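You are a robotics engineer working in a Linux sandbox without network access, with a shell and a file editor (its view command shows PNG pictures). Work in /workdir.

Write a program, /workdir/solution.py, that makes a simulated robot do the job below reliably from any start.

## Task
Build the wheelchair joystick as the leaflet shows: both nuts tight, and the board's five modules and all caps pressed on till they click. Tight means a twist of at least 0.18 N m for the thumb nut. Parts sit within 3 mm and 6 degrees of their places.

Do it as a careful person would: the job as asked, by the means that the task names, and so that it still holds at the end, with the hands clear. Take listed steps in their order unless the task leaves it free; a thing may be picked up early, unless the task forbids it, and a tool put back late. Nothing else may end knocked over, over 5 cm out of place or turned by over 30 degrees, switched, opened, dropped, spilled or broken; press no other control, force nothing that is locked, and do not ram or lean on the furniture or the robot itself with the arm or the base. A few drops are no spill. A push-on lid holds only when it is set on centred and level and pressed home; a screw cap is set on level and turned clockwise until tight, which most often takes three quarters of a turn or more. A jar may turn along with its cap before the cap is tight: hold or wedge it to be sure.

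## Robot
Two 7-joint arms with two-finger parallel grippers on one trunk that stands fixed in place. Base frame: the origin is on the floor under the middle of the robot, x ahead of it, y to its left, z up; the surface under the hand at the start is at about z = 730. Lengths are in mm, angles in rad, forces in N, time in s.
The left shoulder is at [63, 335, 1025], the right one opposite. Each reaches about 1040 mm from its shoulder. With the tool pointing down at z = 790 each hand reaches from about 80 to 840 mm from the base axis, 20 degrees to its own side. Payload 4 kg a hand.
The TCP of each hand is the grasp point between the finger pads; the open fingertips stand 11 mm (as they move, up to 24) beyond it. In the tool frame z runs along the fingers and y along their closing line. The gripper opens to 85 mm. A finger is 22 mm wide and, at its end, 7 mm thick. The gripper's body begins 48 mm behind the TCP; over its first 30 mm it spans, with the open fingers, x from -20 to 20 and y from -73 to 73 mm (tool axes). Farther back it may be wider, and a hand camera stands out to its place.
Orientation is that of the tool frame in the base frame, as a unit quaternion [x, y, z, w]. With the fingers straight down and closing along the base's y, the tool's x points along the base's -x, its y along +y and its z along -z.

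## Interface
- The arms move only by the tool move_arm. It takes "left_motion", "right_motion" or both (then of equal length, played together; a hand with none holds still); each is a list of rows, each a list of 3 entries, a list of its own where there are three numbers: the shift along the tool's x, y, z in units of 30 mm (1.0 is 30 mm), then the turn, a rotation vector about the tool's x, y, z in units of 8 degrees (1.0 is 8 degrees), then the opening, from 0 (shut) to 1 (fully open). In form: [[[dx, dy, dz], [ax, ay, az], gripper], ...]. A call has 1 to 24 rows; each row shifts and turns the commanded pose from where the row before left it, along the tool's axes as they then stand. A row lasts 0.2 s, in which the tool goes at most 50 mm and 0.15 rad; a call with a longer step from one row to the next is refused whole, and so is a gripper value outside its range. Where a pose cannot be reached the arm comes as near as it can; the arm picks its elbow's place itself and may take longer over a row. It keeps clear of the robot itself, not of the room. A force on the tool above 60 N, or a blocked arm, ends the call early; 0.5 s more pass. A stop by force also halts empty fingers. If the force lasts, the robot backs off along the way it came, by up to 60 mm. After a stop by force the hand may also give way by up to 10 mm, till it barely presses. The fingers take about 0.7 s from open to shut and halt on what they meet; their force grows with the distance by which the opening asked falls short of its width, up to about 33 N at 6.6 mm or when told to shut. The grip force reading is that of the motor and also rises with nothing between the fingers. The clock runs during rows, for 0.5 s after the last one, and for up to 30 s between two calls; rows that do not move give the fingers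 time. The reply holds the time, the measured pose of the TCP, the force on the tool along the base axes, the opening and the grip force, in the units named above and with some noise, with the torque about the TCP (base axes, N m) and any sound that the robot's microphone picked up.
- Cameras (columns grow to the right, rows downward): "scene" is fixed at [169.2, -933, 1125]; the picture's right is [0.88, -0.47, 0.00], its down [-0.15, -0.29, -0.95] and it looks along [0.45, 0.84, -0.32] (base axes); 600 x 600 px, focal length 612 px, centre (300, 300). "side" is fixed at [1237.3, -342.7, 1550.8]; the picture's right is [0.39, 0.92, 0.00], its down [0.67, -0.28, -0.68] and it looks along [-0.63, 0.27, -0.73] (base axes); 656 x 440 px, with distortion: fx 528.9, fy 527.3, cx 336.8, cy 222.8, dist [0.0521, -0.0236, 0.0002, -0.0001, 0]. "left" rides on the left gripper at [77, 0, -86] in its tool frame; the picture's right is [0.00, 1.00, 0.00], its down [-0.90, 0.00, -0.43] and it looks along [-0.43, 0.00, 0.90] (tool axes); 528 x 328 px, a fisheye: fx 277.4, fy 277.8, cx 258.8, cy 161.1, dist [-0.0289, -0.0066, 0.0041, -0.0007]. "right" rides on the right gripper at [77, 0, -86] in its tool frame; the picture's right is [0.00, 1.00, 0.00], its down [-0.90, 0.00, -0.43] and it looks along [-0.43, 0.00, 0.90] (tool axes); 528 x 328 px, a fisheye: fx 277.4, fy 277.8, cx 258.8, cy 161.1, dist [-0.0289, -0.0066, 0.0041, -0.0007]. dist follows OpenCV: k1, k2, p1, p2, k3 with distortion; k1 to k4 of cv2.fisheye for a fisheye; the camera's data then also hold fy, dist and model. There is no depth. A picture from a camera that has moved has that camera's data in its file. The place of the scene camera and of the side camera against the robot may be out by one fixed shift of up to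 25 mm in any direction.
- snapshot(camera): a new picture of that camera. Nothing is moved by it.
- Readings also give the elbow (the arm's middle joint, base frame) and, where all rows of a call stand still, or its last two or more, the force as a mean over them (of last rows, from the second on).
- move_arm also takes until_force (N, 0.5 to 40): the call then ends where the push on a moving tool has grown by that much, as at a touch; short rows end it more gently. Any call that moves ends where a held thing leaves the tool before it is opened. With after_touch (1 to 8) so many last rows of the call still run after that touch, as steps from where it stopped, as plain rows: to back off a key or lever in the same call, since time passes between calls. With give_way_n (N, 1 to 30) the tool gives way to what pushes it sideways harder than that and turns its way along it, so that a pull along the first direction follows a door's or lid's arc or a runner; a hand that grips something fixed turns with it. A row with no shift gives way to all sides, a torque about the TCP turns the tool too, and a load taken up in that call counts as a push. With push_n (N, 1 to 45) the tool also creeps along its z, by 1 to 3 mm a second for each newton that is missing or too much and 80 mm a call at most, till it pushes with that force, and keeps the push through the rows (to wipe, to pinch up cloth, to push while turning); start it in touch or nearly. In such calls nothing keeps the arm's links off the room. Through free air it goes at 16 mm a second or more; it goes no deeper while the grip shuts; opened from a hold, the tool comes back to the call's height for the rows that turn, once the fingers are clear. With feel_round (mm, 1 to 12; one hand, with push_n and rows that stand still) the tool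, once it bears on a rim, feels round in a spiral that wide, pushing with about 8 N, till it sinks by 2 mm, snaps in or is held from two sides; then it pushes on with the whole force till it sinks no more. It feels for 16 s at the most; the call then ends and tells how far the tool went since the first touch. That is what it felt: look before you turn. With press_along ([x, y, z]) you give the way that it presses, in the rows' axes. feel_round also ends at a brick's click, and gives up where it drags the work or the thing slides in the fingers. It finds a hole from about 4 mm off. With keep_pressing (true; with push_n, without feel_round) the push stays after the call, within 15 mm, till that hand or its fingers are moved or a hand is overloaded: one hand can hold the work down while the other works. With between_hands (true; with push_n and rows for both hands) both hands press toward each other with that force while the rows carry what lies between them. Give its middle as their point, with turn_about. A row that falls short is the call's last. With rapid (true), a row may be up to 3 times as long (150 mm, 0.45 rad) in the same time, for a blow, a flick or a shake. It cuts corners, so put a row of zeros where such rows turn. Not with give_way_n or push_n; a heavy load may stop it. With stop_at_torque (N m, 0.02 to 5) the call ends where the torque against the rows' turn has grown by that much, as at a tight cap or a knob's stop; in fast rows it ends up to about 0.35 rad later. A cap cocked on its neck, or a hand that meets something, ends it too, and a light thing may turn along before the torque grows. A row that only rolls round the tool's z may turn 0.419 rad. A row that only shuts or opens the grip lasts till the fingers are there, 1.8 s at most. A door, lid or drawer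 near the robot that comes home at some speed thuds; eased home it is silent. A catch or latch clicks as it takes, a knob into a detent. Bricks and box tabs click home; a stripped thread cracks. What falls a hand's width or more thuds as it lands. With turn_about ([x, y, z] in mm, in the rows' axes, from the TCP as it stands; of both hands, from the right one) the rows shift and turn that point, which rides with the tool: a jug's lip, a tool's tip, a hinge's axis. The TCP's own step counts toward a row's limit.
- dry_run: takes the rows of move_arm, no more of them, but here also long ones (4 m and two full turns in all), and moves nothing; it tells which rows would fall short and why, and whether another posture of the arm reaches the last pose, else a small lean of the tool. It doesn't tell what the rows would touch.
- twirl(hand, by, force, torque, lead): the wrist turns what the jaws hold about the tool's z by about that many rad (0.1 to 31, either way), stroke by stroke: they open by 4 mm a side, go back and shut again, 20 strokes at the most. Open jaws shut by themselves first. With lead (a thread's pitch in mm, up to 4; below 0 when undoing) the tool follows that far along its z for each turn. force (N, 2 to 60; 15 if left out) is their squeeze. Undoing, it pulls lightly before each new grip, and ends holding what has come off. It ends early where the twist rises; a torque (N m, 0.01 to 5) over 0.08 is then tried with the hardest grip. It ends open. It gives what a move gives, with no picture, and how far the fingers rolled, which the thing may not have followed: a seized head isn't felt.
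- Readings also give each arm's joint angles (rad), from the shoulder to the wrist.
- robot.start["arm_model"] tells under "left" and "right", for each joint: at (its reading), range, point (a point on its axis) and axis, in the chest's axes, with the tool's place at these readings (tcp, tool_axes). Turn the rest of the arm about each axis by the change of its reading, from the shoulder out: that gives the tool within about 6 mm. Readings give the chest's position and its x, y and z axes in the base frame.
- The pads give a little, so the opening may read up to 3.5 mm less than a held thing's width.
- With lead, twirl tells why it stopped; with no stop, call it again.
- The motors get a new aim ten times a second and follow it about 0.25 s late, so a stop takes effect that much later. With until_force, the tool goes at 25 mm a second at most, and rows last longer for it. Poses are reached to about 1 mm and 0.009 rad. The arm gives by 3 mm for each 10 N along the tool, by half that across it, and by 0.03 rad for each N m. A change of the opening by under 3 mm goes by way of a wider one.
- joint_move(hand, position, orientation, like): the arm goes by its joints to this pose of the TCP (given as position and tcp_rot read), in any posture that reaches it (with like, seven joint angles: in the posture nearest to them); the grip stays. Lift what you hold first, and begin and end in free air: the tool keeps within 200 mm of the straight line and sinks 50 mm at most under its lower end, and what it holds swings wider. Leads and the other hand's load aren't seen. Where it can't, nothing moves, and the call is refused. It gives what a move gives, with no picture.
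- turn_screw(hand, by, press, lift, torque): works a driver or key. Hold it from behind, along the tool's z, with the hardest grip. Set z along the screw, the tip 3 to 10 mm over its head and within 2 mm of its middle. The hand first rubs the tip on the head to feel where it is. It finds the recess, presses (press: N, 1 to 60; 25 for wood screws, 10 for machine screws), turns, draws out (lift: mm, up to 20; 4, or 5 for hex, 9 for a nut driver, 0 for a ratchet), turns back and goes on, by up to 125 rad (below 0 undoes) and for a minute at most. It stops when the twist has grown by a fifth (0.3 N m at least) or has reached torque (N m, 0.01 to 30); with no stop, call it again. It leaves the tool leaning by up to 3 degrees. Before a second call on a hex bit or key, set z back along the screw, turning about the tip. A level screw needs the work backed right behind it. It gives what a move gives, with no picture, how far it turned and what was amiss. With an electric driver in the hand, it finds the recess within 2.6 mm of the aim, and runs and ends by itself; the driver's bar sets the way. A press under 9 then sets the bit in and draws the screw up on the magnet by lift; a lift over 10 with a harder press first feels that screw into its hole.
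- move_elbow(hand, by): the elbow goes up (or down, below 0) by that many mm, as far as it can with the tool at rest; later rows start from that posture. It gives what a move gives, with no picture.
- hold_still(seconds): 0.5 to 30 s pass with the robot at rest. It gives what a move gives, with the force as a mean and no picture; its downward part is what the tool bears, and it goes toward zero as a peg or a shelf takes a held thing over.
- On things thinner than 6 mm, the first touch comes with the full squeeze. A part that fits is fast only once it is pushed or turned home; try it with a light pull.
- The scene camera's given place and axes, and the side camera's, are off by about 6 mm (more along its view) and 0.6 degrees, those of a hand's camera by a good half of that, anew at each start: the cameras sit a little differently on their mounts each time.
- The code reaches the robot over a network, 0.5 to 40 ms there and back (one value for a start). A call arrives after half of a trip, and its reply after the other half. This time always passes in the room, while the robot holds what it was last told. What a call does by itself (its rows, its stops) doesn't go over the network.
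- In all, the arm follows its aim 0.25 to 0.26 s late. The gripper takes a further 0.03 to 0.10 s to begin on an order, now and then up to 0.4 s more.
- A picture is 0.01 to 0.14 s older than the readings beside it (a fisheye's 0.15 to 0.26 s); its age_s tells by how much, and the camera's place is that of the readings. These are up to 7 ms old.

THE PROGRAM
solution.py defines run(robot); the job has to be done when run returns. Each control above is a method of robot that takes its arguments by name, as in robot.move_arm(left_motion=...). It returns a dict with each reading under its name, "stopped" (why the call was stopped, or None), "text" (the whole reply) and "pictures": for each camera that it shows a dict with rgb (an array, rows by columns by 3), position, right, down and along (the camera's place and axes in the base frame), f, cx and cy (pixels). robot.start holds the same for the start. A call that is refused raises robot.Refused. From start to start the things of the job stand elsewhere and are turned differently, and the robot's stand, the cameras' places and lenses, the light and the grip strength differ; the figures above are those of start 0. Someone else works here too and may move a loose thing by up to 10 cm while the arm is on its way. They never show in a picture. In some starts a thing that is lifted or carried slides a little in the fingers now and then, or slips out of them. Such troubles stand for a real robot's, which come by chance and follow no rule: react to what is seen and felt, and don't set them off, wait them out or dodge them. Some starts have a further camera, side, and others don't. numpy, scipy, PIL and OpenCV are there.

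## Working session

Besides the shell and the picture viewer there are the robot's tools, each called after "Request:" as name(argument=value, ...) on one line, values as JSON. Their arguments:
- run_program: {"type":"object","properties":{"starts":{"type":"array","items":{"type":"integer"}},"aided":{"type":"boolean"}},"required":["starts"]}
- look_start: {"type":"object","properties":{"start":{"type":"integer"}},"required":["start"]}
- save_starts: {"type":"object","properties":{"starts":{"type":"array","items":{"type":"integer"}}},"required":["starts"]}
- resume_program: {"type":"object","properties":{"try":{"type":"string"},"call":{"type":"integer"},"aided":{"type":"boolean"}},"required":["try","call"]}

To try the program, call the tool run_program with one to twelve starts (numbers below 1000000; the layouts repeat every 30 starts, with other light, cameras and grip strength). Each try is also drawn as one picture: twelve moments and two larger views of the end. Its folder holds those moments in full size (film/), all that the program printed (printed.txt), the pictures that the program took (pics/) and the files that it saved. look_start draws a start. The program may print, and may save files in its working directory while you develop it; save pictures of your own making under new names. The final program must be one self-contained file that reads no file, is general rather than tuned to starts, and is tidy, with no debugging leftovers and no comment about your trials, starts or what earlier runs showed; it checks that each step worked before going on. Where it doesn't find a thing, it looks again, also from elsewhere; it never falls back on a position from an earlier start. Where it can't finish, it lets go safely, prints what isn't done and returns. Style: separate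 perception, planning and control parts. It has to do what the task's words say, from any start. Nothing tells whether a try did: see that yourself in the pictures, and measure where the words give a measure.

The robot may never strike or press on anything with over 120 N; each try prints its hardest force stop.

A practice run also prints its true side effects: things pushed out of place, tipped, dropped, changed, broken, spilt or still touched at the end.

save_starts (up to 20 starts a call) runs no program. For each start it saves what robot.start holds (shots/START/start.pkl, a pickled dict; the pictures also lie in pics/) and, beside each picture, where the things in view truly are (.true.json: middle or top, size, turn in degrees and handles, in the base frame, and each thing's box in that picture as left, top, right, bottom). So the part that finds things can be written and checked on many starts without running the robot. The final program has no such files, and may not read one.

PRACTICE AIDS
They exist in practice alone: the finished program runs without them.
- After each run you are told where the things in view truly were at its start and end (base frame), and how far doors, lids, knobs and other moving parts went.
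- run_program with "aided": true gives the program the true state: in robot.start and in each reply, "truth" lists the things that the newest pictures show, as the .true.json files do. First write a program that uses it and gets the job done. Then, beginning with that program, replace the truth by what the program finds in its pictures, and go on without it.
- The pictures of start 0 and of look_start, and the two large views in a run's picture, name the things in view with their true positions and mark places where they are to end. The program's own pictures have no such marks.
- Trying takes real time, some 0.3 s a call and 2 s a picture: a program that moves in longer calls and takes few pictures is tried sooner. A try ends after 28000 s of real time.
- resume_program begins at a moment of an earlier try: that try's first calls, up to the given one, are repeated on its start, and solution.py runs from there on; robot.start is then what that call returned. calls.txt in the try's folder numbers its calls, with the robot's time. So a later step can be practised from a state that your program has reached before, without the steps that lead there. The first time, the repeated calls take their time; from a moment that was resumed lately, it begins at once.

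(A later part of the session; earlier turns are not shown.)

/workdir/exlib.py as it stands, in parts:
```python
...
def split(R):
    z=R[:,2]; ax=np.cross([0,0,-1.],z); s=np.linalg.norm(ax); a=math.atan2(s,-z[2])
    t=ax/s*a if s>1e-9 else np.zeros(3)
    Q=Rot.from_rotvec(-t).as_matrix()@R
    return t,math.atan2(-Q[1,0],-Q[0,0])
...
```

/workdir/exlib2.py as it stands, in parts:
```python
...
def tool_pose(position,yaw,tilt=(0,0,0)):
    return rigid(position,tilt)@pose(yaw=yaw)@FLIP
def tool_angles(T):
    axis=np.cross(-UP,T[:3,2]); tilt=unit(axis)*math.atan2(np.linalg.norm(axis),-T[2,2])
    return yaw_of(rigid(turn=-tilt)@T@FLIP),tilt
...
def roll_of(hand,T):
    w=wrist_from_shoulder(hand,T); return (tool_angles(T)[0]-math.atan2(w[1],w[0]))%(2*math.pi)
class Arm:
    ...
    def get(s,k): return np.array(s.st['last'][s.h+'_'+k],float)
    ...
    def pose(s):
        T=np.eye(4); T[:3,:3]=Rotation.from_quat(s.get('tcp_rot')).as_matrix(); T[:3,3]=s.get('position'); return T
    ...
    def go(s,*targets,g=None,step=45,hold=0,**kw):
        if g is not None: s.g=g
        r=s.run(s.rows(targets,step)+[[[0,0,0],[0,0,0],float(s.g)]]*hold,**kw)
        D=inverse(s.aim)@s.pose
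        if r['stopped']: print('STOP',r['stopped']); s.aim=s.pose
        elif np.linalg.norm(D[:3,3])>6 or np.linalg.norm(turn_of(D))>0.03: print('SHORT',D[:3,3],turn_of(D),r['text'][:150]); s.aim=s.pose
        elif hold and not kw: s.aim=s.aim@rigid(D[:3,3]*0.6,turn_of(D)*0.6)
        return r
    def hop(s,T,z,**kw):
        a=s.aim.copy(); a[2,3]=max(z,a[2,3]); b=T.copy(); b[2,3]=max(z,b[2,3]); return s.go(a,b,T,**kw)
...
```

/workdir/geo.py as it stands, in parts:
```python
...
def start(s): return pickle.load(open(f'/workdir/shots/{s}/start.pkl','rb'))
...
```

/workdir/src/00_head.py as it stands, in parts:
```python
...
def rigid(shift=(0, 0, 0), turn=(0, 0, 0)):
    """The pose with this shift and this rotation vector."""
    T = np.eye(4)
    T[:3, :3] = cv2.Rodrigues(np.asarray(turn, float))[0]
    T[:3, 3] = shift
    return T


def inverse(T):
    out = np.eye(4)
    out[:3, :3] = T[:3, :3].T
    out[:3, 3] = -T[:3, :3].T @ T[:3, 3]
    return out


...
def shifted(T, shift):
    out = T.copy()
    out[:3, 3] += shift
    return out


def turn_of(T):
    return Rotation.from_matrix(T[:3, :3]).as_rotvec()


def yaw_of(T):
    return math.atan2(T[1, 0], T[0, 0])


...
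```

View /workdir/tmp/a.png

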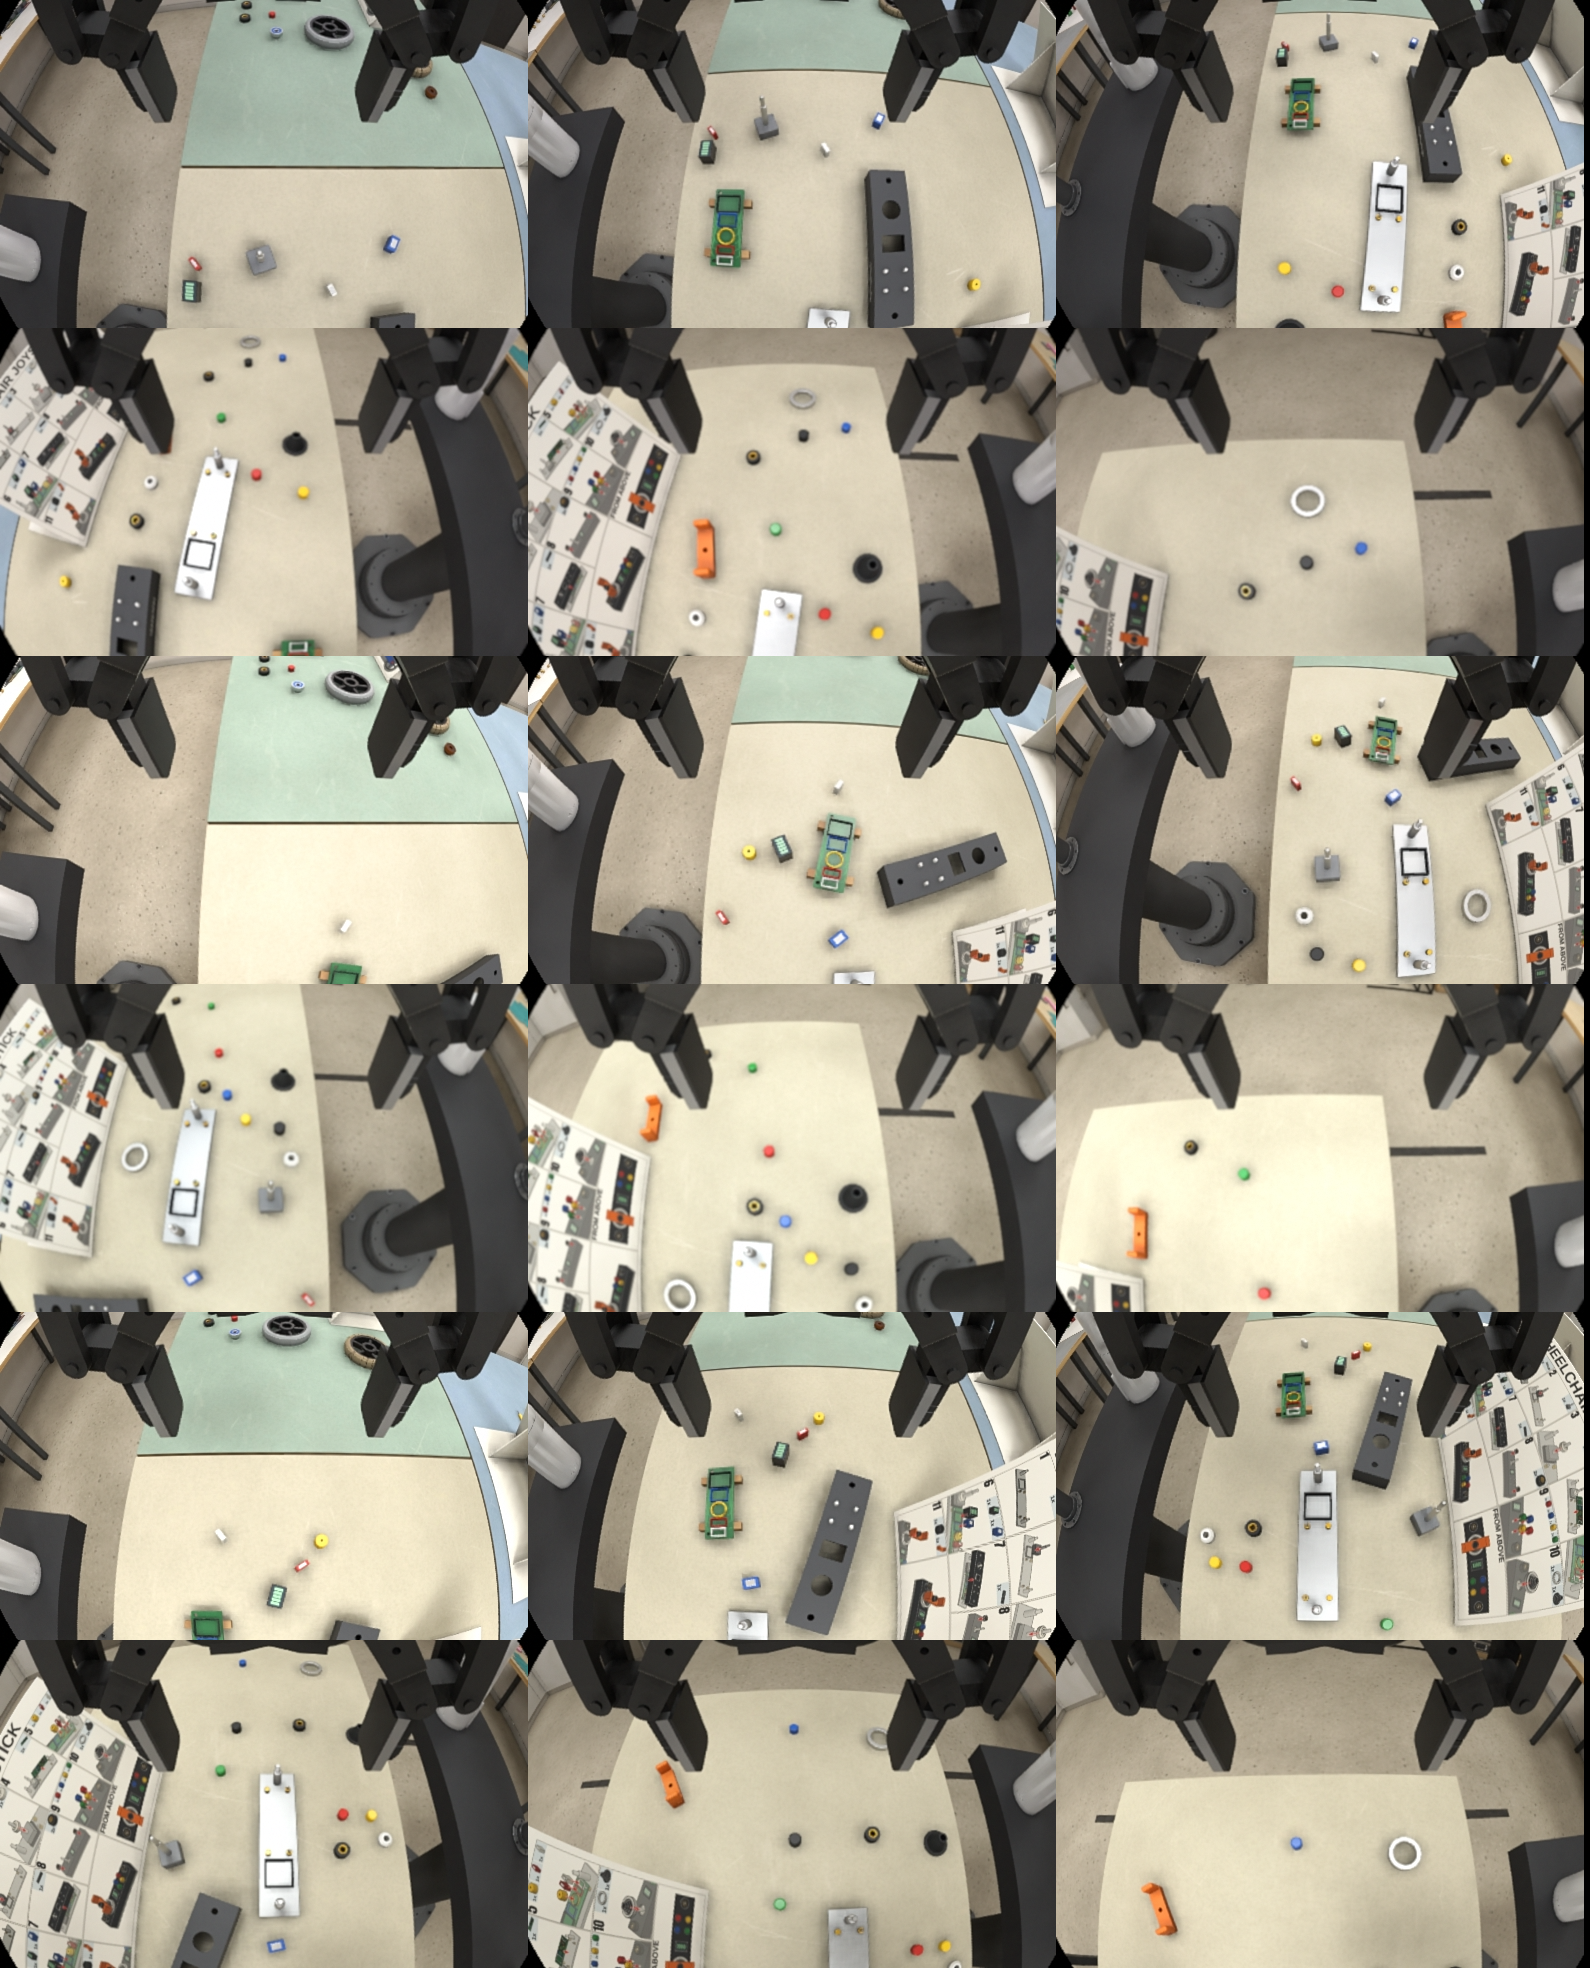

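```bash
cd /workdir; cat > ex3.py <<'E'
rad=math.radians
def run(robot):
    import os
    VAR={'41':'A','71':'B','101':'C','131':'D'}[os.getcwd().split('start')[-1]]
    OFF={'A':0,'B':0,'C':1.5,'D':3}[VAR]
    st={'last':robot.start}
    A={'left':Arm(robot,'left',st),'right':Arm(robot,'right',st)}
    TR={}
    def truth(cam='side'):
        if cam=='side' and cam not in robot.start['pictures']: cam='scene'
        take(robot.snapshot(camera=cam)['truth'])
    def take(ts):
        for t in ts:
            n=t['name']
            if n in('thumb nut','key cap'): continue
            TR[n]=t
        st['truth']=ts
    def near(name,c): return min([t for t in st['truth'] if t['name']==name],key=lambda t:np.hypot(t['centre'][0]-c[0],t['centre'][1]-c[1]))
    def tpose(t): return pose(*t['centre'][:2],t['foot_top_z'][0],rad(t['yaw']))
    def tp(n): return tpose(TR[n])
    def say(tag,a,r=None):
        r=r or st['last']; extra=[l for l in r['text'].split('\n') if not l.startswith(('left','right','t:','chest','truth','stopped in'))]
        print('  ',tag,'z',round(a.pose[2,3]-730,1),'F',a.get('wrist_force'),'M',a.get('wrist_torque'),'w',a.get('gripper_width'),'|',(r['stopped'] or '')[:60],[e[:200] for e in extra if len(e)<600],flush=True)
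    pics=[]
    def snap(a,name):
        r=robot.snapshot(camera=a.h); c=dict(r['pictures'][a.h]); c.update(tcp=a.get('position'),hand=a.h,width=float(a.get('gripper_width')),name=name,q=a.get('joint angles'),truth=r['truth']); pics.append(c); take(r['truth']); pickle.dump(pics,open('pics.pkl','wb'))
    def park(h): A[h].hop(tool_pose([420,(380 if h=='left' else -380),980],rad(120 if h=='left' else -120)),950)
    def best(h,Ts): return min(Ts,key=lambda T:abs(roll_of(h,T)-math.pi))
    def pick(h,n,P,gz,w,ys,off=(0,0),c=None,tilt=0):
        a=A[h]; o='left' if h=='right' else 'right'
        if abs(A[o].pose[1,3])<370: park(o)
        G=best(h,[P@tool_pose([off[0],off[1],gz],rad(y)) for y in ys])
        a.hop(shifted(G,[0,0,50]),900,g=min(1,(w+16)/85),hold=3); snap(a,'before '+n)
        try:
            P2=tpose(near(n,P[:2,3])); d=P2[:3,3]-P[:3,3]; P=shifted(P,d); G=shifted(G,d)
        except ValueError: print('not in truth')
        a.go(shifted(G,[0,0,45]),G,step=15,hold=3)
        rel=inverse(a.pose)@P
        a.go(g=0,hold=2); say('grip '+n,a); snap(a,'held0 '+n); a.go(shifted(G,[0,0,40]),step=15)
        return rel
    def place(h,n,rel,Ps,w,above,top,push=(),off=None):
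        off=OFF if off is None else off
        a=A[h]; T0=best(h,[P@inverse(rel) for P in Ps]); T=shifted(T0,B()[:3,:3]@[off*0.8,off*0.6,0])
        a.hop(shifted(T,[0,0,above]),T[2,3]+top,hold=3); a.go(shifted(T,[0,0,above]),hold=3); print('   want %.1f err'%(T[2,3]-730),(a.pose-T0)[:2,3].round(1)); snap(a,'held1 '+n)
        if above>20: a.go(shifted(T,[0,0,12]),step=4,until_force=2.5); say('coarse',a)
        if above<=20 or not st['last']['stopped']: a.go(shifted(T,[0,0,-3]),step=1.2,until_force=2); say('touch',a)
        for k in range(3):
            if a.pose[2,3]-T[2,3]<2.5 or VAR in'AB': break
            if VAR=='C': a.go(hold=12,push_n=6,give_way_n=1.5)
            else: a.go(hold=2,push_n=8,feel_round=5)
            a.aim=a.pose; say('seek',a); print('   err',(a.pose-T0)[:2,3].round(1),np.degrees(turn_of(inverse(T0)@a.pose)).round(1))
        for f in push:
            a.go(hold=6,push_n=f); a.aim=a.pose; say('push %d'%f,a)
            if 'snap' in st['last']['text']:
                a.go(hold=3); say('hold',a)
                if VAR=='B':
                    for k in range(8):
                        a.go(shifted(a.aim,[0,0,1]),hold=3,until_force=39); say('pull',a)
                        if 'pop' in st['last']['text']:
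                            a.go(shifted(T,[0,0,-1]),step=1.2,until_force=2); a.go(hold=6,push_n=f+3); a.aim=a.pose; say('again',a); break
                    else: a.go(shifted(a.aim,[0,0,-6]),step=1,until_force=30); say('back',a)
                break
        return T
    def release(h,n,w,up):
        a=A[h]; a.go(g=min(1,(w+6)/85),hold=2); say('open',a); a.aim=a.pose; a.go(shifted(a.aim,[0,0,up]),step=20,hold=3); say('up',a); snap(a,'after '+n)
        try: t=near(n,a.pose[:2,3]); D=inverse(B())@tpose(t); print('   ->',n,D[:3,3].round(1),round(np.degrees(yaw_of(D))),'tilt',t['tilt'],'base',TR['joystick base']['centre'],TR['joystick base']['yaw'],'stick',TR['stick unit']['tilt'])
        except ValueError: pass
    take(robot.start['truth'])
    B=lambda:tp('joystick base')
    if VAR=='A':
        rel=pick('left','joystick base',B(),25,60,(0,180),(10,0)); place('left','joystick base',rel,[pose(520,150,730,rad(55))],60,10,30); release('left','joystick base',66,130)
        for n,h,gz,w,hs in(('radio module','left',30,18,(10,25,50)),('relay','left',30,24,(50,110)),('handle cap','right',28,20,(25,50,110)),('stick unit','left',55,10,(20,50,110))):
            for H in hs:
                if TR[n]['tilt']>5: break
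                P=tp(n); rel=pick(h,n,P,gz,w,(0,180)); a=A[h]; a.go(shifted(P@inverse(rel),[0,0,H]),hold=1); a.go(g=(w+8)/85,hold=4); say('drop %d'%H,a); a.go(shifted(a.aim,[0,0,90]),hold=3); snap(a,'dropped '+n); print('   ',P[:2,3],TR[n])
        return
    def job(h,n,gz,w,ys,local,syms,above,top,push=(),off=(0,0),up=100):
        print(n,'t',st['last']['t'])
        rel=pick(h,n,tp(n),gz,w,ys,off); place(h,n,rel,[B()@pose(*local,rad(s)) for s in syms],w,above,top,push); release(h,n,w,up)
    job('left','stick unit',55,10,(0,90,180,270),(-55,0,10),(0,90,180,270),15,80)
    job('right','centring cone',26,24,(0,90,180,270),(-55,0,31),(0,90,180,270),80,90)
    job('left','circuit board',17.5,46,(0,180),(32,0,18),(0,),15,110)
    PU=(4,6,8,10,12,15,20)
    for n,gz,w,x in(('buzzer',33,20,15),('plug-in fuse',34,21,36),('radio module',35,18,51.5),('display',37,32,-36),('relay',34,24,-10)):
        if VAR!='B' and n in('display',): continue
        if n=='radio module': job('left',n,gz,w,(0,180),(32+x,0,20.5),(0,),12,110,PU,(4,0))
        else: job('left',n,gz,w,(0,180),(32+x,0,20.5),(0,180),12,110,PU)
    job('left','joystick cover',38,60,(0,180),(0,0,10),(0,),100,110)
    def roll(a,by,n,g): return [[[0,0,0],[0,0,math.degrees(by/n)/8],g]]*n
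    still=lambda g,n=1:[[[0,0,0],[0,0,0],g]]*n
    for x,c in(((102,(488,-122)),(-102,(295,-208))) if VAR=='B' else ((-102,(295,-208)),) if VAR=='D' else ()):
        print('nut',x,'t',st['last']['t']); n='thumb nut'
        rel=pick('right',n,pose(*c,730),26,26,(0,90,180,270)); a=A['right']
        T=best('right',[B()@tool_pose([x,0,55.5+26],rad(y)) for y in (0,180)])
        place('right',n,rel,[T@rel],26,10,100,off=0)
        O,C=33/85,23/85; S=1.8
        a.go(g=O,hold=1); a.go(shifted(T,[0,0,-6]),hold=3); a.run(roll(a,-S/2,3,O))
        for k in range(40):
            r=a.run(still(C)+roll(a,S,5,C),stop_at_torque=0.1); say('stroke %d'%k,a)
            if r['stopped']: break
            a.run(still(O)+roll(a,-S,5,O))
        a.g=O; a.aim=a.pose; a.go(hold=2); a.go(shifted(T,[0,0,-6])@rigid(turn=(0,0,-S/2)),hold=3); a.go(g=0,hold=2); y0=tool_angles(a.pose)[0]
        for k in range(45):
            r=a.run(roll(a,0.04,1,0.)+still(0.,3)); say('tight %.3f'%(y0-tool_angles(a.pose)[0]),a)
            if k==0: print(r.keys(),r['text'])
            if abs(a.get('wrist_torque')[2])>(0.3 if VAR=='B' else 1.2): break
        a.aim=a.pose; release('right',n,28,100)
    for col,c,loc,h in(('blue',(451,-180),(36,15),'right'),('green',(557,-344),(36,-15),'right'),('red',(379,175),(64,15),'left'),('yellow',(372,222),(64,-15),'left'))[:4 if VAR=='B' else 2]:
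        print(col,'t',st['last']['t']); n='key cap'
        rel=pick(h,n,pose(*c,730),26,18,(90,270) if h=='right' else (100,280))
        T=best(h,[B()@tool_pose([*loc,48.5+26],rad(y)) for y in (0,180)])
        place(h,n,rel,[T@rel],18,12,110,PU); release(h,n,16,100)
    def roundjob(h,n,gz,w,z,above,push,ys=(0,180)):
        print(n,'t',st['last']['t']); rel=pick(h,n,tp(n),gz,w,(0,90,180,270))
        T=best(h,[B()@tool_pose([-55,0,z+gz],rad(y)) for y in ys]); place(h,n,rel,[T@rel],w,above,above+10,push); release(h,n,w,100)
    roundjob('right','stick gaiter',24,48,47,62,(4,8))
    roundjob('right','gaiter ring',23,54,50,60,(4,8,12,16))
    job('right','goalpost handle',26,26,(90,270),(-55,0,80),(0,180),30,60,push=(4,8,12))
    roundjob('right','handle cap',30,20,92,18,PU,(90,270))
    park('right'); park('left')
E
sed -i "s/if r\['stopped'\]: print('STOP',r\['stopped'\]); s.aim=s.pose/if r['stopped']: s.aim=s.pose/; s/print('SHORT',D\[:3,3\],turn_of(D),r\['text'\]\[:150\])/print('SHORT',D[:3,3].round(1))/" exlib2.py
cat src/00_head.py src/10_shape.py dev_shapes.py src/30_view.py exlib2.py ex3.py > solution.py; python3 -c "import solution"
```

```text
(no output)
```

Request:
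run_program(starts=[41,71,101,131], aided=true)

```text
start 41: the program ran to its end; ended at 145 s after 116 calls; force stops 0; side effects: none; picture: runs/011_start41/film.png
truly, at the start (base frame, mm): joystick base middle [443.0, 78.0, 760.0], turned 10.0 degrees; stick unit middle [434.0, 503.0, 777.0], turned -122.0 degrees; centring cone middle [602.0, 25.0, 736.0], turned -112.0 degrees; stick gaiter middle [519.0, -245.0, 745.0], turned -140.0 degrees; gaiter ring middle [479.0, -43.0, 735.0], turned 70.0 degrees; goalpost handle middle [324.0, -405.0, 748.0], turned 173.0 degrees; circuit board middle [465.0, 308.0, 748.0], turned -92.0 degrees; joystick cover middle [621.0, 375.0, 752.0], turned -118.0 degrees; handle cap middle [627.0, -57.0, 739.0], turned -48.0 degrees; plug-in fuse middle [283.0, 177.0, 739.0], turned -55.0 degrees; radio module middle [435.0, 406.0, 740.0], turned -98.0 degrees; buzzer middle [326.0, 185.0, 738.0], turned -87.0 degrees; relay middle [390.0, 393.0, 739.0], turned 159.0 degrees; display middle [349.0, 318.0, 744.0], turned -98.0 degrees; thumb nut middle [295.0, -208.0, 737.0], turned -45.0 degrees; thumb nut middle [488.0, -122.0, 737.0], turned 135.0 degrees
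truly, at the end (base frame, mm): joystick base middle [520.0, 148.0, 760.0], turned 55.0 degrees; stick unit middle [432.0, 502.0, 777.0], turned -122.0 degrees; centring cone middle [602.0, 25.0, 736.0], turned -112.0 degrees; stick gaiter middle [519.0, -245.0, 745.0], turned -140.0 degrees; gaiter ring middle [479.0, -43.0, 735.0], turned 70.0 degrees; goalpost handle middle [324.0, -405.0, 748.0], turned 173.0 degrees; circuit board middle [465.0, 308.0, 748.0], turned -92.0 degrees; joystick cover middle [621.0, 375.0, 752.0], turned -118.0 degrees; handle cap middle [608.0, -70.0, 740.0], turned -47.0 degrees; plug-in fuse middle [283.0, 177.0, 739.0], turned -55.0 degrees; radio module middle [433.0, 404.0, 740.0], turned -97.0 degrees; buzzer middle [326.0, 185.0, 738.0], turned -87.0 degrees; relay middle [383.0, 387.0, 739.0], turned 170.0 degrees; display middle [349.0, 318.0, 744.0], turned -98.0 degrees; thumb nut middle [295.0, -208.0, 737.0], turned -45.0 degrees; thumb nut middle [488.0, -122.0, 737.0], turned 135.0 degrees
t': 0, 'foot_top_z': [730.0, 751.0]}
   grip radio module z 30.7 F [0.5 0.1 0.4] M [ 0.   -0.04 -0.01] w 18.0 |  []
   drop 50 z 79.7 F [-0.6  0.7 -0.1] M [-0.02  0.01  0.01] w 26.0 |  []
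    [433. 404.] {'name': 'radio module', 'centre': [433.0, 404.0, 740.0], 'size': [8.0, 18.0, 21.0], 'yaw': -97.0, 'tilt': 0, 'foot_top_z': [730.0, 751.0]}
   grip relay z 30.2 F [ 0.1 -0.7  0.5] M [ 0.02 -0.01  0.  ] w 24.2 |  []
   drop 50 z 78.8 F [ 0.3  0.4 -0.6] M [-0.02  0.    0.  ] w 32.1 |  []
    [390. 393.] {'name': 'relay', 'centre': [388.0, 393.0, 739.0], 'size': [16.0, 24.0, 19.0], 'yaw': 154.0, 'tilt': 0, 'foot_top_z': [730.0, 749.0]}
   grip relay z 31.1 F [ 0.7 -0.4  0.2] M [ 0.03 -0.02  0.03] w 23.8 |  []
   drop 110 z 140.8 F [-0.2 -0.8  0.4] M [0.   0.03 0.01] w 32.0 |  ['heard: thud']
    [388. 393.] {'name': 'relay', 'centre': [383.0, 387.0, 739.0], 'size': [16.0, 24.0, 19.0], 'yaw': 170.0, 'tilt': 0, 'foot_top_z': [730.0, 749.0]}
   grip handle cap z 26.0 F [ 0.  -0.6 -0.5] M [-0.02 -0.01  0.01] w 19.6 |  []
   drop 25 z 52.2 F [-0.2 -1.   0.2] M [ 0.01 -0.02  0.  ] w 27.7 |  []
    [627. -57.] {'name': 'handle cap', 'centre': [625.0, -55.0, 739.0], 'size': [20.0, 20.0, 18.0], 'yaw': -47.0, 'tilt': 0, 'foot_top_z': [730.0, 748.0]}
   grip handle cap z 29.0 F [ 0.4 -0.4 -0.2] M [-0.01 -0.01 -0.02] w 19.8 |  []
   drop 50 z 78.2 F [-0.8 -0.9 -0.1] M [ 0.01 -0.02 -0.02] w 27.7 |  []
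    [625. -55.] {'name': 'handle cap', 'centre': [608.0, -70.0, 740.0], 'size': [20.0, 20.0, 18.0], 'yaw': -47.0, 'tilt': 87, 'foot_top_z': [729.0, 750.0]}
   grip stick unit z 54.8 F [-0.2  0.6  0.5] M [0.   0.02 0.02] w 9.9 |  []
   drop 20 z 75.0 F [ 0.3 -1.3 -1. ] M [-0.02 -0.02  0.  ] w 18.1 |  []
    [434. 503.] {'name': 'stick unit', 'centre': [434.0, 503.0, 777.0], 'size': [36.0, 36.0, 94.0], 'yaw': -122.0, 'tilt': 0, 'foot_top_z': [730.0, 824.0]}
   grip stick unit z 54.1 F [-0.1  0.8 -0.7] M [ 0.02  0.   -0.01] w 9.8 |  []
   drop 50 z 104.4 F [-0.6 -0.1  0.9] M [-0.02  0.    0.03] w 17.8 |  []
    [434. 503.] {'name': 'stick unit', 'centre': [434.0, 503.0, 777.0], 'size': [36.0, 36.0, 94.0], 'yaw': -121.0, 'tilt': 0, 'foot_top_z': [730.0, 824.0]}
   grip stick unit z 55.9 F [-0.1  0.7 -0.5] M [ 0.02 -0.03  0.  ] w 10.0 |  []
   drop 110 z 165.4 F [ 0.   0.  -0.5] M [-0.05 -0.01  0.  ] w 17.4 |  ['heard: thud']
    [434. 503.] {'name': 'stick unit', 'centre': [432.0, 502.0, 777.0], 'size': [36.0, 36.0, 94.0], 'yaw': -122.0, 'tilt': 0, 'foot_top_z': [730.0, 824.0]}

start 71: the program ran to its end; ended at 928 s after 559 calls; force stops 0; side effects: joy nut0 on the floor; picture: runs/011_start71/film.png
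truly, at the start (base frame, mm): joystick base middle [443.0, 77.0, 760.0], turned 10.0 degrees; stick unit middle [434.0, 503.0, 777.0], turned -122.0 degrees; centring cone middle [602.0, 25.0, 736.0], turned -112.0 degrees; stick gaiter middle [519.0, -245.0, 745.0], turned -140.0 degrees; gaiter ring middle [479.0, -43.0, 735.0], turned 70.0 degrees; goalpost handle middle [324.0, -405.0, 748.0], turned 173.0 degrees; circuit board middle [465.0, 308.0, 748.0], turned -92.0 degrees; joystick cover middle [621.0, 374.0, 752.0], turned -118.0 degrees; handle cap middle [627.0, -57.0, 739.0], turned -48.0 degrees; plug-in fuse middle [283.0, 177.0, 739.0], turned -55.0 degrees; radio module middle [435.0, 406.0, 740.0], turned -98.0 degrees; buzzer middle [326.0, 185.0, 738.0], turned -87.0 degrees; relay middle [390.0, 393.0, 739.0], turned 159.0 degrees; display middle [349.0, 318.0, 744.0], turned -98.0 degrees; thumb nut middle [295.0, -208.0, 737.0], turned -45.0 degrees; thumb nut middle [488.0, -122.0, 737.0], turned 135.0 degrees
truly, at the end (base frame, mm): joystick base middle [442.0, 78.0, 760.0], turned 10.0 degrees; stick unit middle [388.0, 69.0, 787.0], turned 100.0 degrees; centring cone middle [388.0, 69.0, 769.0], turned -168.0 degrees; stick gaiter middle [387.0, 70.0, 793.0], turned -169.0 degrees; gaiter ring middle [387.0, 69.0, 786.0], turned 10.0 degrees; goalpost handle middle [432.0, 78.0, 772.0], turned -163.0 degrees; circuit board middle [473.0, 83.0, 752.0], turned 10.0 degrees; joystick cover middle [441.0, 79.0, 762.0], turned 10.0 degrees; handle cap middle [388.0, 69.0, 832.0], turned 10.0 degrees; plug-in fuse middle [509.0, 89.0, 761.0], turned 10.0 degrees; radio module middle [524.0, 92.0, 763.0], turned 11.0 degrees; buzzer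 middle [488.0, 86.0, 759.0], turned 10.0 degrees; relay middle [464.0, 81.0, 761.0], turned -170.0 degrees; display middle [295.0, 397.0, 744.0], turned -96.0 degrees; thumb nut middle [871.0, -563.0, 7.0], turned 126.0 degrees; thumb nut middle [547.0, 112.0, 791.0], turned 14.0 degrees
  0.09  0.01] w 54.1 |  []
   open z 73.3 F [ 0.2 -0.4  0.9] M [0.01 0.02 0.01] w 59.6 |  []
SHORT [ 0.1 -0.4  9. ]
   up z 164.3 F [ 0.4  0.6 -0.1] M [-0.02 -0.03  0.03] w 59.6 |  []
   -> gaiter ring [-53.8   0.3  51. ] -1 tilt 0 base [442.0, 78.0, 760.0] 10.0 stick 0
goalpost handle t 857.5
   grip goalpost handle z 26.7 F [ 1.  -0.1 -0.1] M [ 0.01 -0.01  0.01] w 26.2 |  []
   want 106.6 err [1.4 0. ]
   coarse z 130.7 F [-0.6 -0.6  0.7] M [-0.01 -0.01 -0.01] w 26.2 | stopped in row 4 (right hand): the force on the tool changed []
   push 4 z 130.8 F [ 0.9 -0.3  3.4] M [-0.06  0.01  0.02] w 26.2 |  []
   push 8 z 130.8 F [-0.2 -2.3  7.1] M [-0.08  0.08  0.01] w 26.2 |  []
   push 12 z 130.7 F [-0.5 -1.7 12. ] M [-0.03  0.05  0.02] w 26.2 |  []
   open z 130.8 F [0.2 0.1 0.1] M [0.04 0.01 0.01] w 31.8 |  []
SHORT [0.1 1.5 6.2]
   up z 224.6 F [-0.4  0.3  0. ] M [-0.02  0.01  0.02] w 31.8 |  []
   -> goalpost handle [-9.8  1.7 24. ] -173 tilt 180 base [442.0, 78.0, 760.0] 10.0 stick 0
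handle cap t 885.6
   grip handle cap z 28.7 F [ 0.1 -0.8  0.6] M [ 0.01  0.   -0.04] w 20.2 |  []
   want 122.0 err [ 1.1 -0.3]
   touch z 132.6 F [-0.7  0.2  0.4] M [0.02 0.01 0.01] w 20.2 | stopped in row 7 (right hand): the force on the tool changed []
   push 4 z 132.4 F [-0.3 -0.6  3.2] M [-0.02 -0.01 -0.02] w 20.2 |  []
   push 6 z 132.4 F [ 0.8 -0.5  5.7] M [-0.01  0.    0.01] w 20.2 |  []
   push 8 z 132.3 F [-0.1  0.3  4.9] M [-0.06 -0.03  0.  ] w 20.2 |  []
SHORT [-0.9  1.  10. ]
   push 10 z 122.3 F [ 1.7 -2.9  8.8] M [-0.11 -0.03 -0.02] w 20.2 |  ['heard: snap']
   hold z 122.3 F [ 1.2 -2.2  8.3] M [-0.13  0.    0.01] w 20.2 |  []
   pull z 122.3 F [ 0.3 -3.1  9.2] M [-0.13  0.05  0.02] w 20.2 |  []
   pull z 122.3 F [ 1.3 -1.8  5.5] M [ 0.   -0.02 -0.01] w 20.2 |  []
   pull z 122.3 F [ 1.  -1.7  5.7] M [-0.01  0.01 -0.03] w 20.2 |  []
   pull z 122.4 F [ 0.7 -1.5  2.6] M [-0.03  0.   -0.01] w 20.2 |  []
   pull z 122.4 F [ 0.6 -0.9  0.5] M [-0.01 -0.05 -0.03] w 20.2 |  []
   pull z 123.2 F [ 0.5 -0.8 -0.3] M [-0.02  0.02 -0.01] w 20.2 |  []
   pull z 124.3 F [ 1.5  0.7 -0.6] M [ 0.   -0.03 -0.02] w 20.2 |  []
   pull z 125.0 F [ 1.4 -1.  -0.4] M [ 0.01 -0.12  0.04] w 20.2 |  []
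   back z 122.5 F [ 1.4 -1.9  6.4] M [-0.08 -0.01  0.05] w 20.2 |  []
   open z 122.6 F [0.1 0.  0.5] M [-0.03  0.01  0.01] w 25.9 |  []
   up z 217.3 F [0.  0.2 0.3] M [ 0.   -0.02  0.01] w 25.9 |  []
   -> handle cap [-54.7   0.5  93. ] 0 tilt 0 base [442.0, 78.0, 760.0] 10.0 stick 0

start 101: the program ran to its end; ended at 472 s after 268 calls; force stops 0; side effects: none; picture: runs/011_start101/film.png
truly, at the start (base frame, mm): joystick base middle [443.0, 77.0, 760.0], turned 10.0 degrees; stick unit middle [434.0, 503.0, 777.0], turned -122.0 degrees; centring cone middle [602.0, 25.0, 736.0], turned -112.0 degrees; stick gaiter middle [519.0, -245.0, 745.0], turned -140.0 degrees; gaiter ring middle [479.0, -43.0, 735.0], turned 70.0 degrees; goalpost handle middle [324.0, -405.0, 748.0], turned 173.0 degrees; circuit board middle [465.0, 308.0, 748.0], turned -92.0 degrees; joystick cover middle [621.0, 374.0, 752.0], turned -118.0 degrees; handle cap middle [627.0, -57.0, 739.0], turned -48.0 degrees; plug-in fuse middle [283.0, 177.0, 739.0], turned -55.0 degrees; radio module middle [435.0, 406.0, 740.0], turned -98.0 degrees; buzzer middle [326.0, 185.0, 738.0], turned -87.0 degrees; relay middle [390.0, 393.0, 739.0], turned 159.0 degrees; display middle [349.0, 318.0, 744.0], turned -98.0 degrees; thumb nut middle [295.0, -208.0, 737.0], turned -45.0 degrees; thumb nut middle [488.0, -122.0, 737.0], turned 135.0 degrees
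truly, at the end (base frame, mm): joystick base middle [444.0, 77.0, 760.0], turned 10.0 degrees; stick unit middle [389.0, 68.0, 787.0], turned 100.0 degrees; centring cone middle [389.0, 68.0, 768.0], turned -170.0 degrees; stick gaiter middle [388.0, 69.0, 793.0], turned -167.0 degrees; gaiter ring middle [388.0, 69.0, 786.0], turned 11.0 degrees; goalpost handle middle [292.0, -402.0, 743.0], turned 173.0 degrees; circuit board middle [476.0, 83.0, 752.0], turned 10.0 degrees; joystick cover middle [444.0, 79.0, 762.0], turned 10.0 degrees; handle cap middle [389.0, 68.0, 832.0], turned 10.0 degrees; plug-in fuse middle [511.0, 89.0, 761.0], turned 10.0 degrees; radio module middle [525.0, 91.0, 763.0], turned 10.0 degrees; buzzer middle [491.0, 85.0, 759.0], turned 10.0 degrees; relay middle [462.0, 81.0, 762.0], turned -170.0 degrees; display middle [349.0, 318.0, 744.0], turned -98.0 degrees; thumb nut middle [295.0, -208.0, 737.0], turned -45.0 degrees; thumb nut middle [488.0, -122.0, 737.0], turned 135.0 degrees
.9] M [-0.04 -0.01 -0.05] w 54.0 |  []
   push 8 z 73.6 F [-0.8 -0.5  6.7] M [-0.05  0.04  0.03] w 54.0 |  []
   push 12 z 73.6 F [-1.3 -1.3 10.4] M [-0.1   0.04 -0.03] w 54.0 |  []
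   push 16 z 73.4 F [-2.3 -2.3 14.5] M [-0.06  0.04  0.02] w 54.0 |  []
   open z 73.4 F [-0.3 -0.8 -0.4] M [0.01 0.02 0.01] w 59.8 |  []
SHORT [ 1.3 -0.4 10. ]
   up z 163.4 F [-0.6  0.5 -1. ] M [0.   0.04 0.  ] w 59.8 |  []
   -> gaiter ring [-52.6   1.2  51. ] -1 tilt 0 base [444.0, 77.0, 760.0] 10.0 stick 0
goalpost handle t 402.8
   grip goalpost handle z 26.5 F [0.2 0.4 0.3] M [-0.03 -0.02  0.  ] w 25.8 |  []
   want 106.3 err [-1.4 -0.4]
   coarse z 127.7 F [-0.2 -0.3  0.7] M [0.   0.01 0.  ] w 0.2 | stopped in row 4 (right hand): the force on the tool changed []
   seek z 127.6 F [-1.5 -1.   6.1] M [-0.02  0.01  0.  ] w 0.2 |  []
   err [-0.2  1.4] [-0.1 -0.1  0.1]
   seek z 127.5 F [-0.6 -0.2  5.2] M [ 0.    0.01 -0.01] w 0.2 |  []
   err [-0.5  1.2] [-0.3  0.   0.1]
   seek z 127.5 F [-0.7  1.1  5. ] M [0.   0.03 0.01] w 0.2 |  []
   err [-0.5  1.3] [-0.3  0.   0.1]
   push 4 z 127.6 F [-0.9  0.   3.5] M [ 0.04  0.   -0.01] w 0.2 |  []
   push 8 z 127.4 F [-1.2 -1.   7.8] M [-0.05  0.02  0.02] w 0.2 |  []
   push 12 z 127.4 F [-0.8 -1.8 11.2] M [-0.04  0.09 -0.04] w 0.2 |  []
   open z 127.4 F [-0.2  0.1 -0.3] M [ 0.    0.   -0.01] w 32.0 |  []
SHORT [ 0.  -0.9  6.7]
   up z 220.7 F [-0.5 -0.2  0.6] M [0.04 0.03 0.02] w 32.0 |  []
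   -> goalpost handle [-232.9 -445.3    0. ] 163 tilt 90 base [444.0, 77.0, 760.0] 10.0 stick 2
handle cap t 438.4
   grip handle cap z 27.5 F [-0.2  0.5 -0.7] M [0.   0.03 0.03] w 20.0 |  []
   want 122.0 err [ 0.8 -0.1]
   touch z 131.5 F [0.7 0.1 0.8] M [-0.02  0.    0.03] w 20.0 | stopped in row 9 (right hand): the force on the tool changed []
SHORT [1.2 0.  9.7]
   seek z 121.8 F [-0.4  0.   5.5] M [ 0.   -0.03 -0.01] w 20.0 |  []
   err [-1.  2.] [-0.1  0.1  0. ]
   push 4 z 121.9 F [0.  0.4 3.1] M [-0.01  0.01 -0.01] w 20.0 |  []
   push 6 z 121.8 F [0.  0.3 4.9] M [0.03 0.01 0.  ] w 20.0 |  []
   push 8 z 121.7 F [-0.9 -0.3  8.8] M [-0.07  0.03  0.  ] w 20.0 |  []
   push 10 z 120.7 F [-1.3 -1.6  9.9] M [-0.1   0.04  0.  ] w 20.0 |  ['heard: snap']
   hold z 120.7 F [-1.3 -0.5  9. ] M [-0.06  0.11  0.03] w 20.0 |  []
   open z 120.7 F [0.5 0.2 0.7] M [ 0.    0.01 -0.01] w 26.1 |  []
   up z 216.2 F [ 0.7  0.1 -0.3] M [ 0.02 -0.06 -0.01] w 26.1 |  []
   -> handle cap [-55.7   0.7  93. ] 0 tilt 0 base [444.0, 77.0, 760.0] 10.0 stick 0

start 131: the program ran to its end; ended at 738 s after 375 calls; force stops 0; side effects: none; picture: runs/011_start131/film.png
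truly, at the start (base frame, mm): joystick base middle [443.0, 77.0, 760.0], turned 10.0 degrees; stick unit middle [434.0, 503.0, 777.0], turned -122.0 degrees; centring cone middle [602.0, 25.0, 736.0], turned -112.0 degrees; stick gaiter middle [519.0, -245.0, 745.0], turned -140.0 degrees; gaiter ring middle [479.0, -43.0, 735.0], turned 70.0 degrees; goalpost handle middle [324.0, -405.0, 748.0], turned 173.0 degrees; circuit board middle [465.0, 308.0, 748.0], turned -92.0 degrees; joystick cover middle [621.0, 374.0, 752.0], turned -118.0 degrees; handle cap middle [627.0, -57.0, 739.0], turned -48.0 degrees; plug-in fuse middle [283.0, 177.0, 739.0], turned -55.0 degrees; radio module middle [435.0, 406.0, 740.0], turned -98.0 degrees; buzzer middle [326.0, 185.0, 738.0], turned -87.0 degrees; relay middle [390.0, 393.0, 739.0], turned 159.0 degrees; display middle [349.0, 318.0, 744.0], turned -98.0 degrees; thumb nut middle [295.0, -208.0, 737.0], turned -45.0 degrees; thumb nut middle [488.0, -122.0, 737.0], turned 135.0 degrees
truly, at the end (base frame, mm): joystick base middle [442.0, 78.0, 760.0], turned 9.0 degrees; stick unit middle [388.0, 71.0, 787.0], turned 99.0 degrees; centring cone middle [388.0, 71.0, 769.0], turned -171.0 degrees; stick gaiter middle [388.0, 72.0, 793.0], turned -150.0 degrees; gaiter ring middle [388.0, 72.0, 786.0], turned 30.0 degrees; goalpost handle middle [388.0, 73.0, 829.0], turned 9.0 degrees; circuit board middle [473.0, 83.0, 752.0], turned 9.0 degrees; joystick cover middle [443.0, 78.0, 762.0], turned 9.0 degrees; handle cap middle [388.0, 72.0, 833.0], turned 9.0 degrees; plug-in fuse middle [508.0, 89.0, 761.0], turned 9.0 degrees; radio module middle [524.0, 91.0, 761.0], turned 9.0 degrees; buzzer middle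 [487.0, 86.0, 759.0], turned 10.0 degrees; relay middle [463.0, 82.0, 761.0], turned -170.0 degrees; display middle [349.0, 318.0, 744.0], turned -98.0 degrees; thumb nut middle [341.0, 63.0, 785.0], turned -57.0 degrees; thumb nut middle [488.0, -122.0, 737.0], turned 135.0 degrees
0.15  0.06 -0.03] w 54.0 |  []
   push 16 z 73.0 F [-2.7 -2.  14.5] M [-0.07  0.06  0.03] w 54.0 |  []
   open z 73.0 F [-0.4  0.2 -1.1] M [ 0.02 -0.03  0.02] w 60.1 |  []
SHORT [1.3 1.8 9.8]
   up z 163.2 F [ 0.6 -0.9 -0.2] M [-0.01 -0.01  0.03] w 60.1 |  []
   -> gaiter ring [-54.1   3.5  51. ] 1 tilt 0 base [442.0, 78.0, 760.0] 9.0 stick 3
goalpost handle t 648.9
   grip goalpost handle z 27.7 F [-0.8 -0.3 -0.1] M [-0.01 -0.02 -0.01] w 26.1 |  []
   want 107.6 err [1.2 2.3]
   coarse z 132.6 F [ 0.1  0.3 -0.4] M [-0.02  0.    0.02] w 26.1 | stopped in row 3 (right hand): the force on the tool changed []
SHORT [-1.5  5.8 22.6]
   seek z 110.0 F [-2.3 -2.5  5.5] M [-0.04  0.09 -0.03] w 26.1 |  ['the right tool went since the first touch: [5.1, -0.4, 1.1]']
   err [7.2 2. ] [ 0.1  0.1 -0.4]
   push 4 z 109.8 F [-0.3 -2.5  3.4] M [-0.03  0.09  0.04] w 26.1 |  []
   push 8 z 109.8 F [-1.9 -2.1  6.9] M [-0.09  0.1  -0.03] w 26.1 |  []
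   push 12 z 109.8 F [-3.4 -3.7 11.5] M [-0.12  0.14  0.01] w 26.1 |  []
   open z 109.8 F [-0.2 -0.2  0.9] M [ 0.   -0.01  0.  ] w 31.8 |  []
SHORT [0.7 0.7 7.5]
   up z 202.3 F [ 0.3  0.2 -0.4] M [0.03 0.01 0.02] w 31.8 |  []
   -> goalpost handle [-50.3   1.9  81. ] 0 tilt 3 base [442.0, 78.0, 760.0] 9.0 stick 3
handle cap t 695.8
   grip handle cap z 30.3 F [ 0.7  0.1 -0.5] M [0.02 0.   0.  ] w 20.0 |  []
   want 122.0 err [2.3 2.3]
   touch z 124.9 F [-0.8 -0.1  0. ] M [0. 0. 0.] w 20.0 | stopped in row 16 (right hand): the force on the tool change []
   seek z 124.3 F [-0.7 -1.  -0.5] M [-0.12  0.04  0.01] w 20.0 | stopped in row 2 (right hand): it sank and bears again, or i ['the right tool went since the first touch: [-0.9, 1.9, -0.5]', 'heard: snap']
   err [0.  4.3] [ 0.1 -0.2 -0.1]
   push 4 z 124.4 F [-1.8 -1.7  3.5] M [-0.08  0.04 -0.01] w 20.0 |  []
   push 6 z 124.4 F [-2.  -2.9  6.5] M [-0.18  0.05  0.01] w 20.0 |  []
   push 8 z 124.4 F [-2.  -2.5  6.3] M [-0.16  0.11 -0.01] w 20.0 |  []
   push 10 z 124.4 F [-2.4 -3.   9.9] M [-0.13  0.11  0.01] w 20.0 |  []
   push 12 z 124.5 F [-2.9 -3.  11.8] M [-0.16  0.13  0.  ] w 20.0 |  []
   push 15 z 124.5 F [-3.5 -4.1 12.8] M [-0.17  0.18 -0.01] w 20.0 |  []
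   push 20 z 124.4 F [-3.7 -4.5 19.3] M [-0.18  0.15 -0.01] w 20.0 |  []
   open z 124.5 F [ 0.2 -0.4  0.4] M [-0.01  0.   -0.04] w 25.7 |  []
SHORT [-1.2  0.9 11.8]
   up z 212.7 F [ 0.3 -0.2 -0.6] M [0.   0.04 0.  ] w 25.7 |  []
   -> handle cap [-54.3   2.5  93. ] 0 tilt 1 base [442.0, 78.0, 760.0] 9.0 stick 1
```

```bash
cd /workdir; cat > brief.sh <<'E'
sed -e 's/stopped in row \([0-9]*\) ([a-z]* hand): the force on the tool chang[a-z]*/TOUCH/g; s/ *\[\]$//; s/  */ /g; s/\[ /[/g' $1 | grep -v "^left_\|^right_\|^chest\|^SHORT\|^ *up z.*| *$\|^ *grip.*| *$"
E
sh brief.sh runs/011_start71/printed.txt | sed -e 's/ M \[[^]]*\]//' | awk '/^joystick cover/{p=1} {if(!p) print}' | cut -c1-150
```

```text
stick unit t 0.0
 want 65.9 err [0.6 -0.9]
 touch z 73.8 F [1. -0.5 0.1] w 10.2 | TOUCH
 open z 73.6 F [-0.9 0. -0.2] w 16.0 |
 -> stick unit [-54.7 0.5 10. ] 89 tilt 0 base [443.0, 77.0, 760.0] 10.0 stick 0
centring cone t 29.1
 want 56.9 err [-0.3 0.2]
 coarse z 68.0 F [0.7 0.7 -0.7] w 23.5 |
 touch z 57.9 F [-0.4 -0.4 0.7] w 23.5 | TOUCH
 open z 57.9 F [0.4 0.3 0.5] w 29.8 |
 -> centring cone [-53.8 0.3 32. ] 180 tilt 0 base [443.0, 77.0, 760.0] 10.0 stick 0
circuit board t 55.2
 want 35.7 err [0.2 0. ]
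 touch z 41.2 F [-0.6 -1. -0.4] w 45.9 | TOUCH
 open z 41.7 F [-0.7 0.5 -0.5] w 52.3 |
 -> circuit board [32.6 0.4 18. ] 0 tilt 0 base [443.0, 77.0, 760.0] 10.0 stick 0
buzzer t 77.9
 want 52.9 err [0.2 0.9]
 touch z 58.4 F [0.4 -0.9 0.2] w 19.7 | TOUCH
 push 4 z 58.3 F [-1. -0.2 3.8] w 19.7 |
 push 6 z 58.3 F [-0.4 0.9 6.1] w 19.7 |
 push 8 z 58.2 F [-0.5 -0.8 7.6] w 19.7 |
 push 10 z 58.0 F [-1.4 0. 8.2] w 19.7 |
 push 12 z 53.3 F [2.7 -2.5 4.8] w 19.7 | ['heard: snap']
 hold z 53.3 F [2.2 -1.4 4.6] w 19.7 |
 pull z 53.4 F [3.8 -1.5 5. ] w 19.7 |
 pull z 53.4 F [3.7 -2.3 1.8] w 19.7 |
 pull z 53.4 F [4.3 -4. 1.5] w 19.7 |
 pull z 53.6 F [4.6 -3.2 -0.9] w 19.7 |
 pull z 53.7 F [3.7 -2.3 -0.6] w 19.7 |
 pull z 54.1 F [2.7 -1.8 -1.7] w 19.7 |
 pull z 55.0 F [2.9 -2.9 -2.7] w 19.7 |
 pull z 56.6 F [3.3 -2. -1.6] w 19.7 |
 back z 53.4 F [2.1 -1.3 2.9] w 19.7 |
 open z 51.1 F [0.8 0.2 -0.4] w 26.4 |
 -> buzzer [45.7 0.1 21. ] 0 tilt 0 base [443.0, 79.0, 760.0] 10.0 stick 0
plug-in fuse t 119.5
 want 52.7 err [0.5 -0. ]
 touch z 53.9 F [0. -1.4 -0.7] w 20.7 | TOUCH ['heard: snap']
 push 4 z 53.5 F [-1.4 -2.7 3.9] w 20.7 |
 push 6 z 53.5 F [-1.6 -2.1 6.1] w 20.7 |
 push 8 z 53.5 F [-3.6 -1.7 7.2] w 20.7 |
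 push 10 z 53.5 F [-3.2 -1. 9.4] w 20.7 |
 push 12 z 53.4 F [-4.5 -0.8 11.7] w 20.7 |
 push 15 z 53.4 F [-4.8 0.2 16.3] w 20.7 |
 push 20 z 53.4 F [-6.2 0.7 20.2] w 20.7 |
 open z 53.4 F [0.3 0. -0.4] w 26.9 |
 -> plug-in fuse [68.1 0.2 21. ] 0 tilt 0 base [443.0, 79.0, 760.0] 10.0 stick 0
radio module t 150.4
 want 56.5 err [-0. -0.3]
 touch z 61.9 F [0.3 0.1 1. ] w 17.9 | TOUCH
 push 4 z 61.6 F [-0.5 1.1 4.4] w 17.9 |
 push 6 z 61.5 F [-0.5 -0.3 6.1] w 17.9 |
 push 8 z 61.4 F [-0.7 0.6 9.2] w 17.9 |
 push 10 z 61.4 F [-1. 1.6 9.5] w 17.9 |
 push 12 z 61.4 F [-2.2 1.5 11.7] w 17.9 |
 push 15 z 61.5 F [-2.9 2.4 14.9] w 17.9 |
 push 20 z 61.1 F [-4.8 2.8 20.6] w 17.9 |
 open z 60.5 F [0. 0.8 0. ] w 23.3 |
 -> radio module [84.3 0.4 21. ] 1 tilt 17 base [443.0, 79.0, 760.0] 10.0 stick 0
display t 187.0
 want 56.4 err [-0.1 0.1]
 touch z 52.6 F [-0.7 -0.4 0.2] w 0.2 |
 push 4 z 49.7 F [-0.4 1.3 4.4] w 0.2 |
 push 6 z 49.6 F [-1. 0.6 5.3] w 0.2 |
 push 8 z 49.6 F [-1.7 1.7 7.6] w 0.2 |
 push 10 z 49.5 F [-1.3 2.1 9.9] w 0.2 |
 push 12 z 49.5 F [-1.5 2.2 10.6] w 0.2 |
 push 15 z 49.4 F [-2.8 2.9 15.3] w 0.2 |
 push 20 z 49.3 F [-3.9 3.3 20.6] w 0.2 |
 open z 48.9 F [-0.2 0.3 -0.5] w 38.1 |
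 -> display [-90.5 338.9 0. ] -106 tilt 0 base [443.0, 79.0, 760.0] 10.0 stick 0
relay t 224.4
 want 55.0 err [-0.7 -0. ]
 touch z 56.2 F [-0.1 -1.3 -0.1] w 24.0 | TOUCH ['heard: snap']
 push 4 z 55.5 F [0.7 -0.4 3.9] w 24.0 |
 push 6 z 55.5 F [0.4 0.3 5.8] w 24.0 |
 push 8 z 55.5 F [0.5 0.3 6.9] w 24.0 |
 push 10 z 55.5 F [-0.5 0.3 10.8] w 24.0 |
 push 12 z 55.5 F [-1. 0.7 11.5] w 24.0 |
 push 15 z 55.5 F [-2. 0.7 14. ] w 24.0 |
 push 20 z 55.5 F [-3. 2.5 19.4] w 24.0 |
 open z 55.6 F [0. -0.6 0. ] w 29.5 |
 -> relay [21.4 0.3 21. ] 180 tilt 0 base [443.0, 79.0, 760.0] 10.0 stick 0
```

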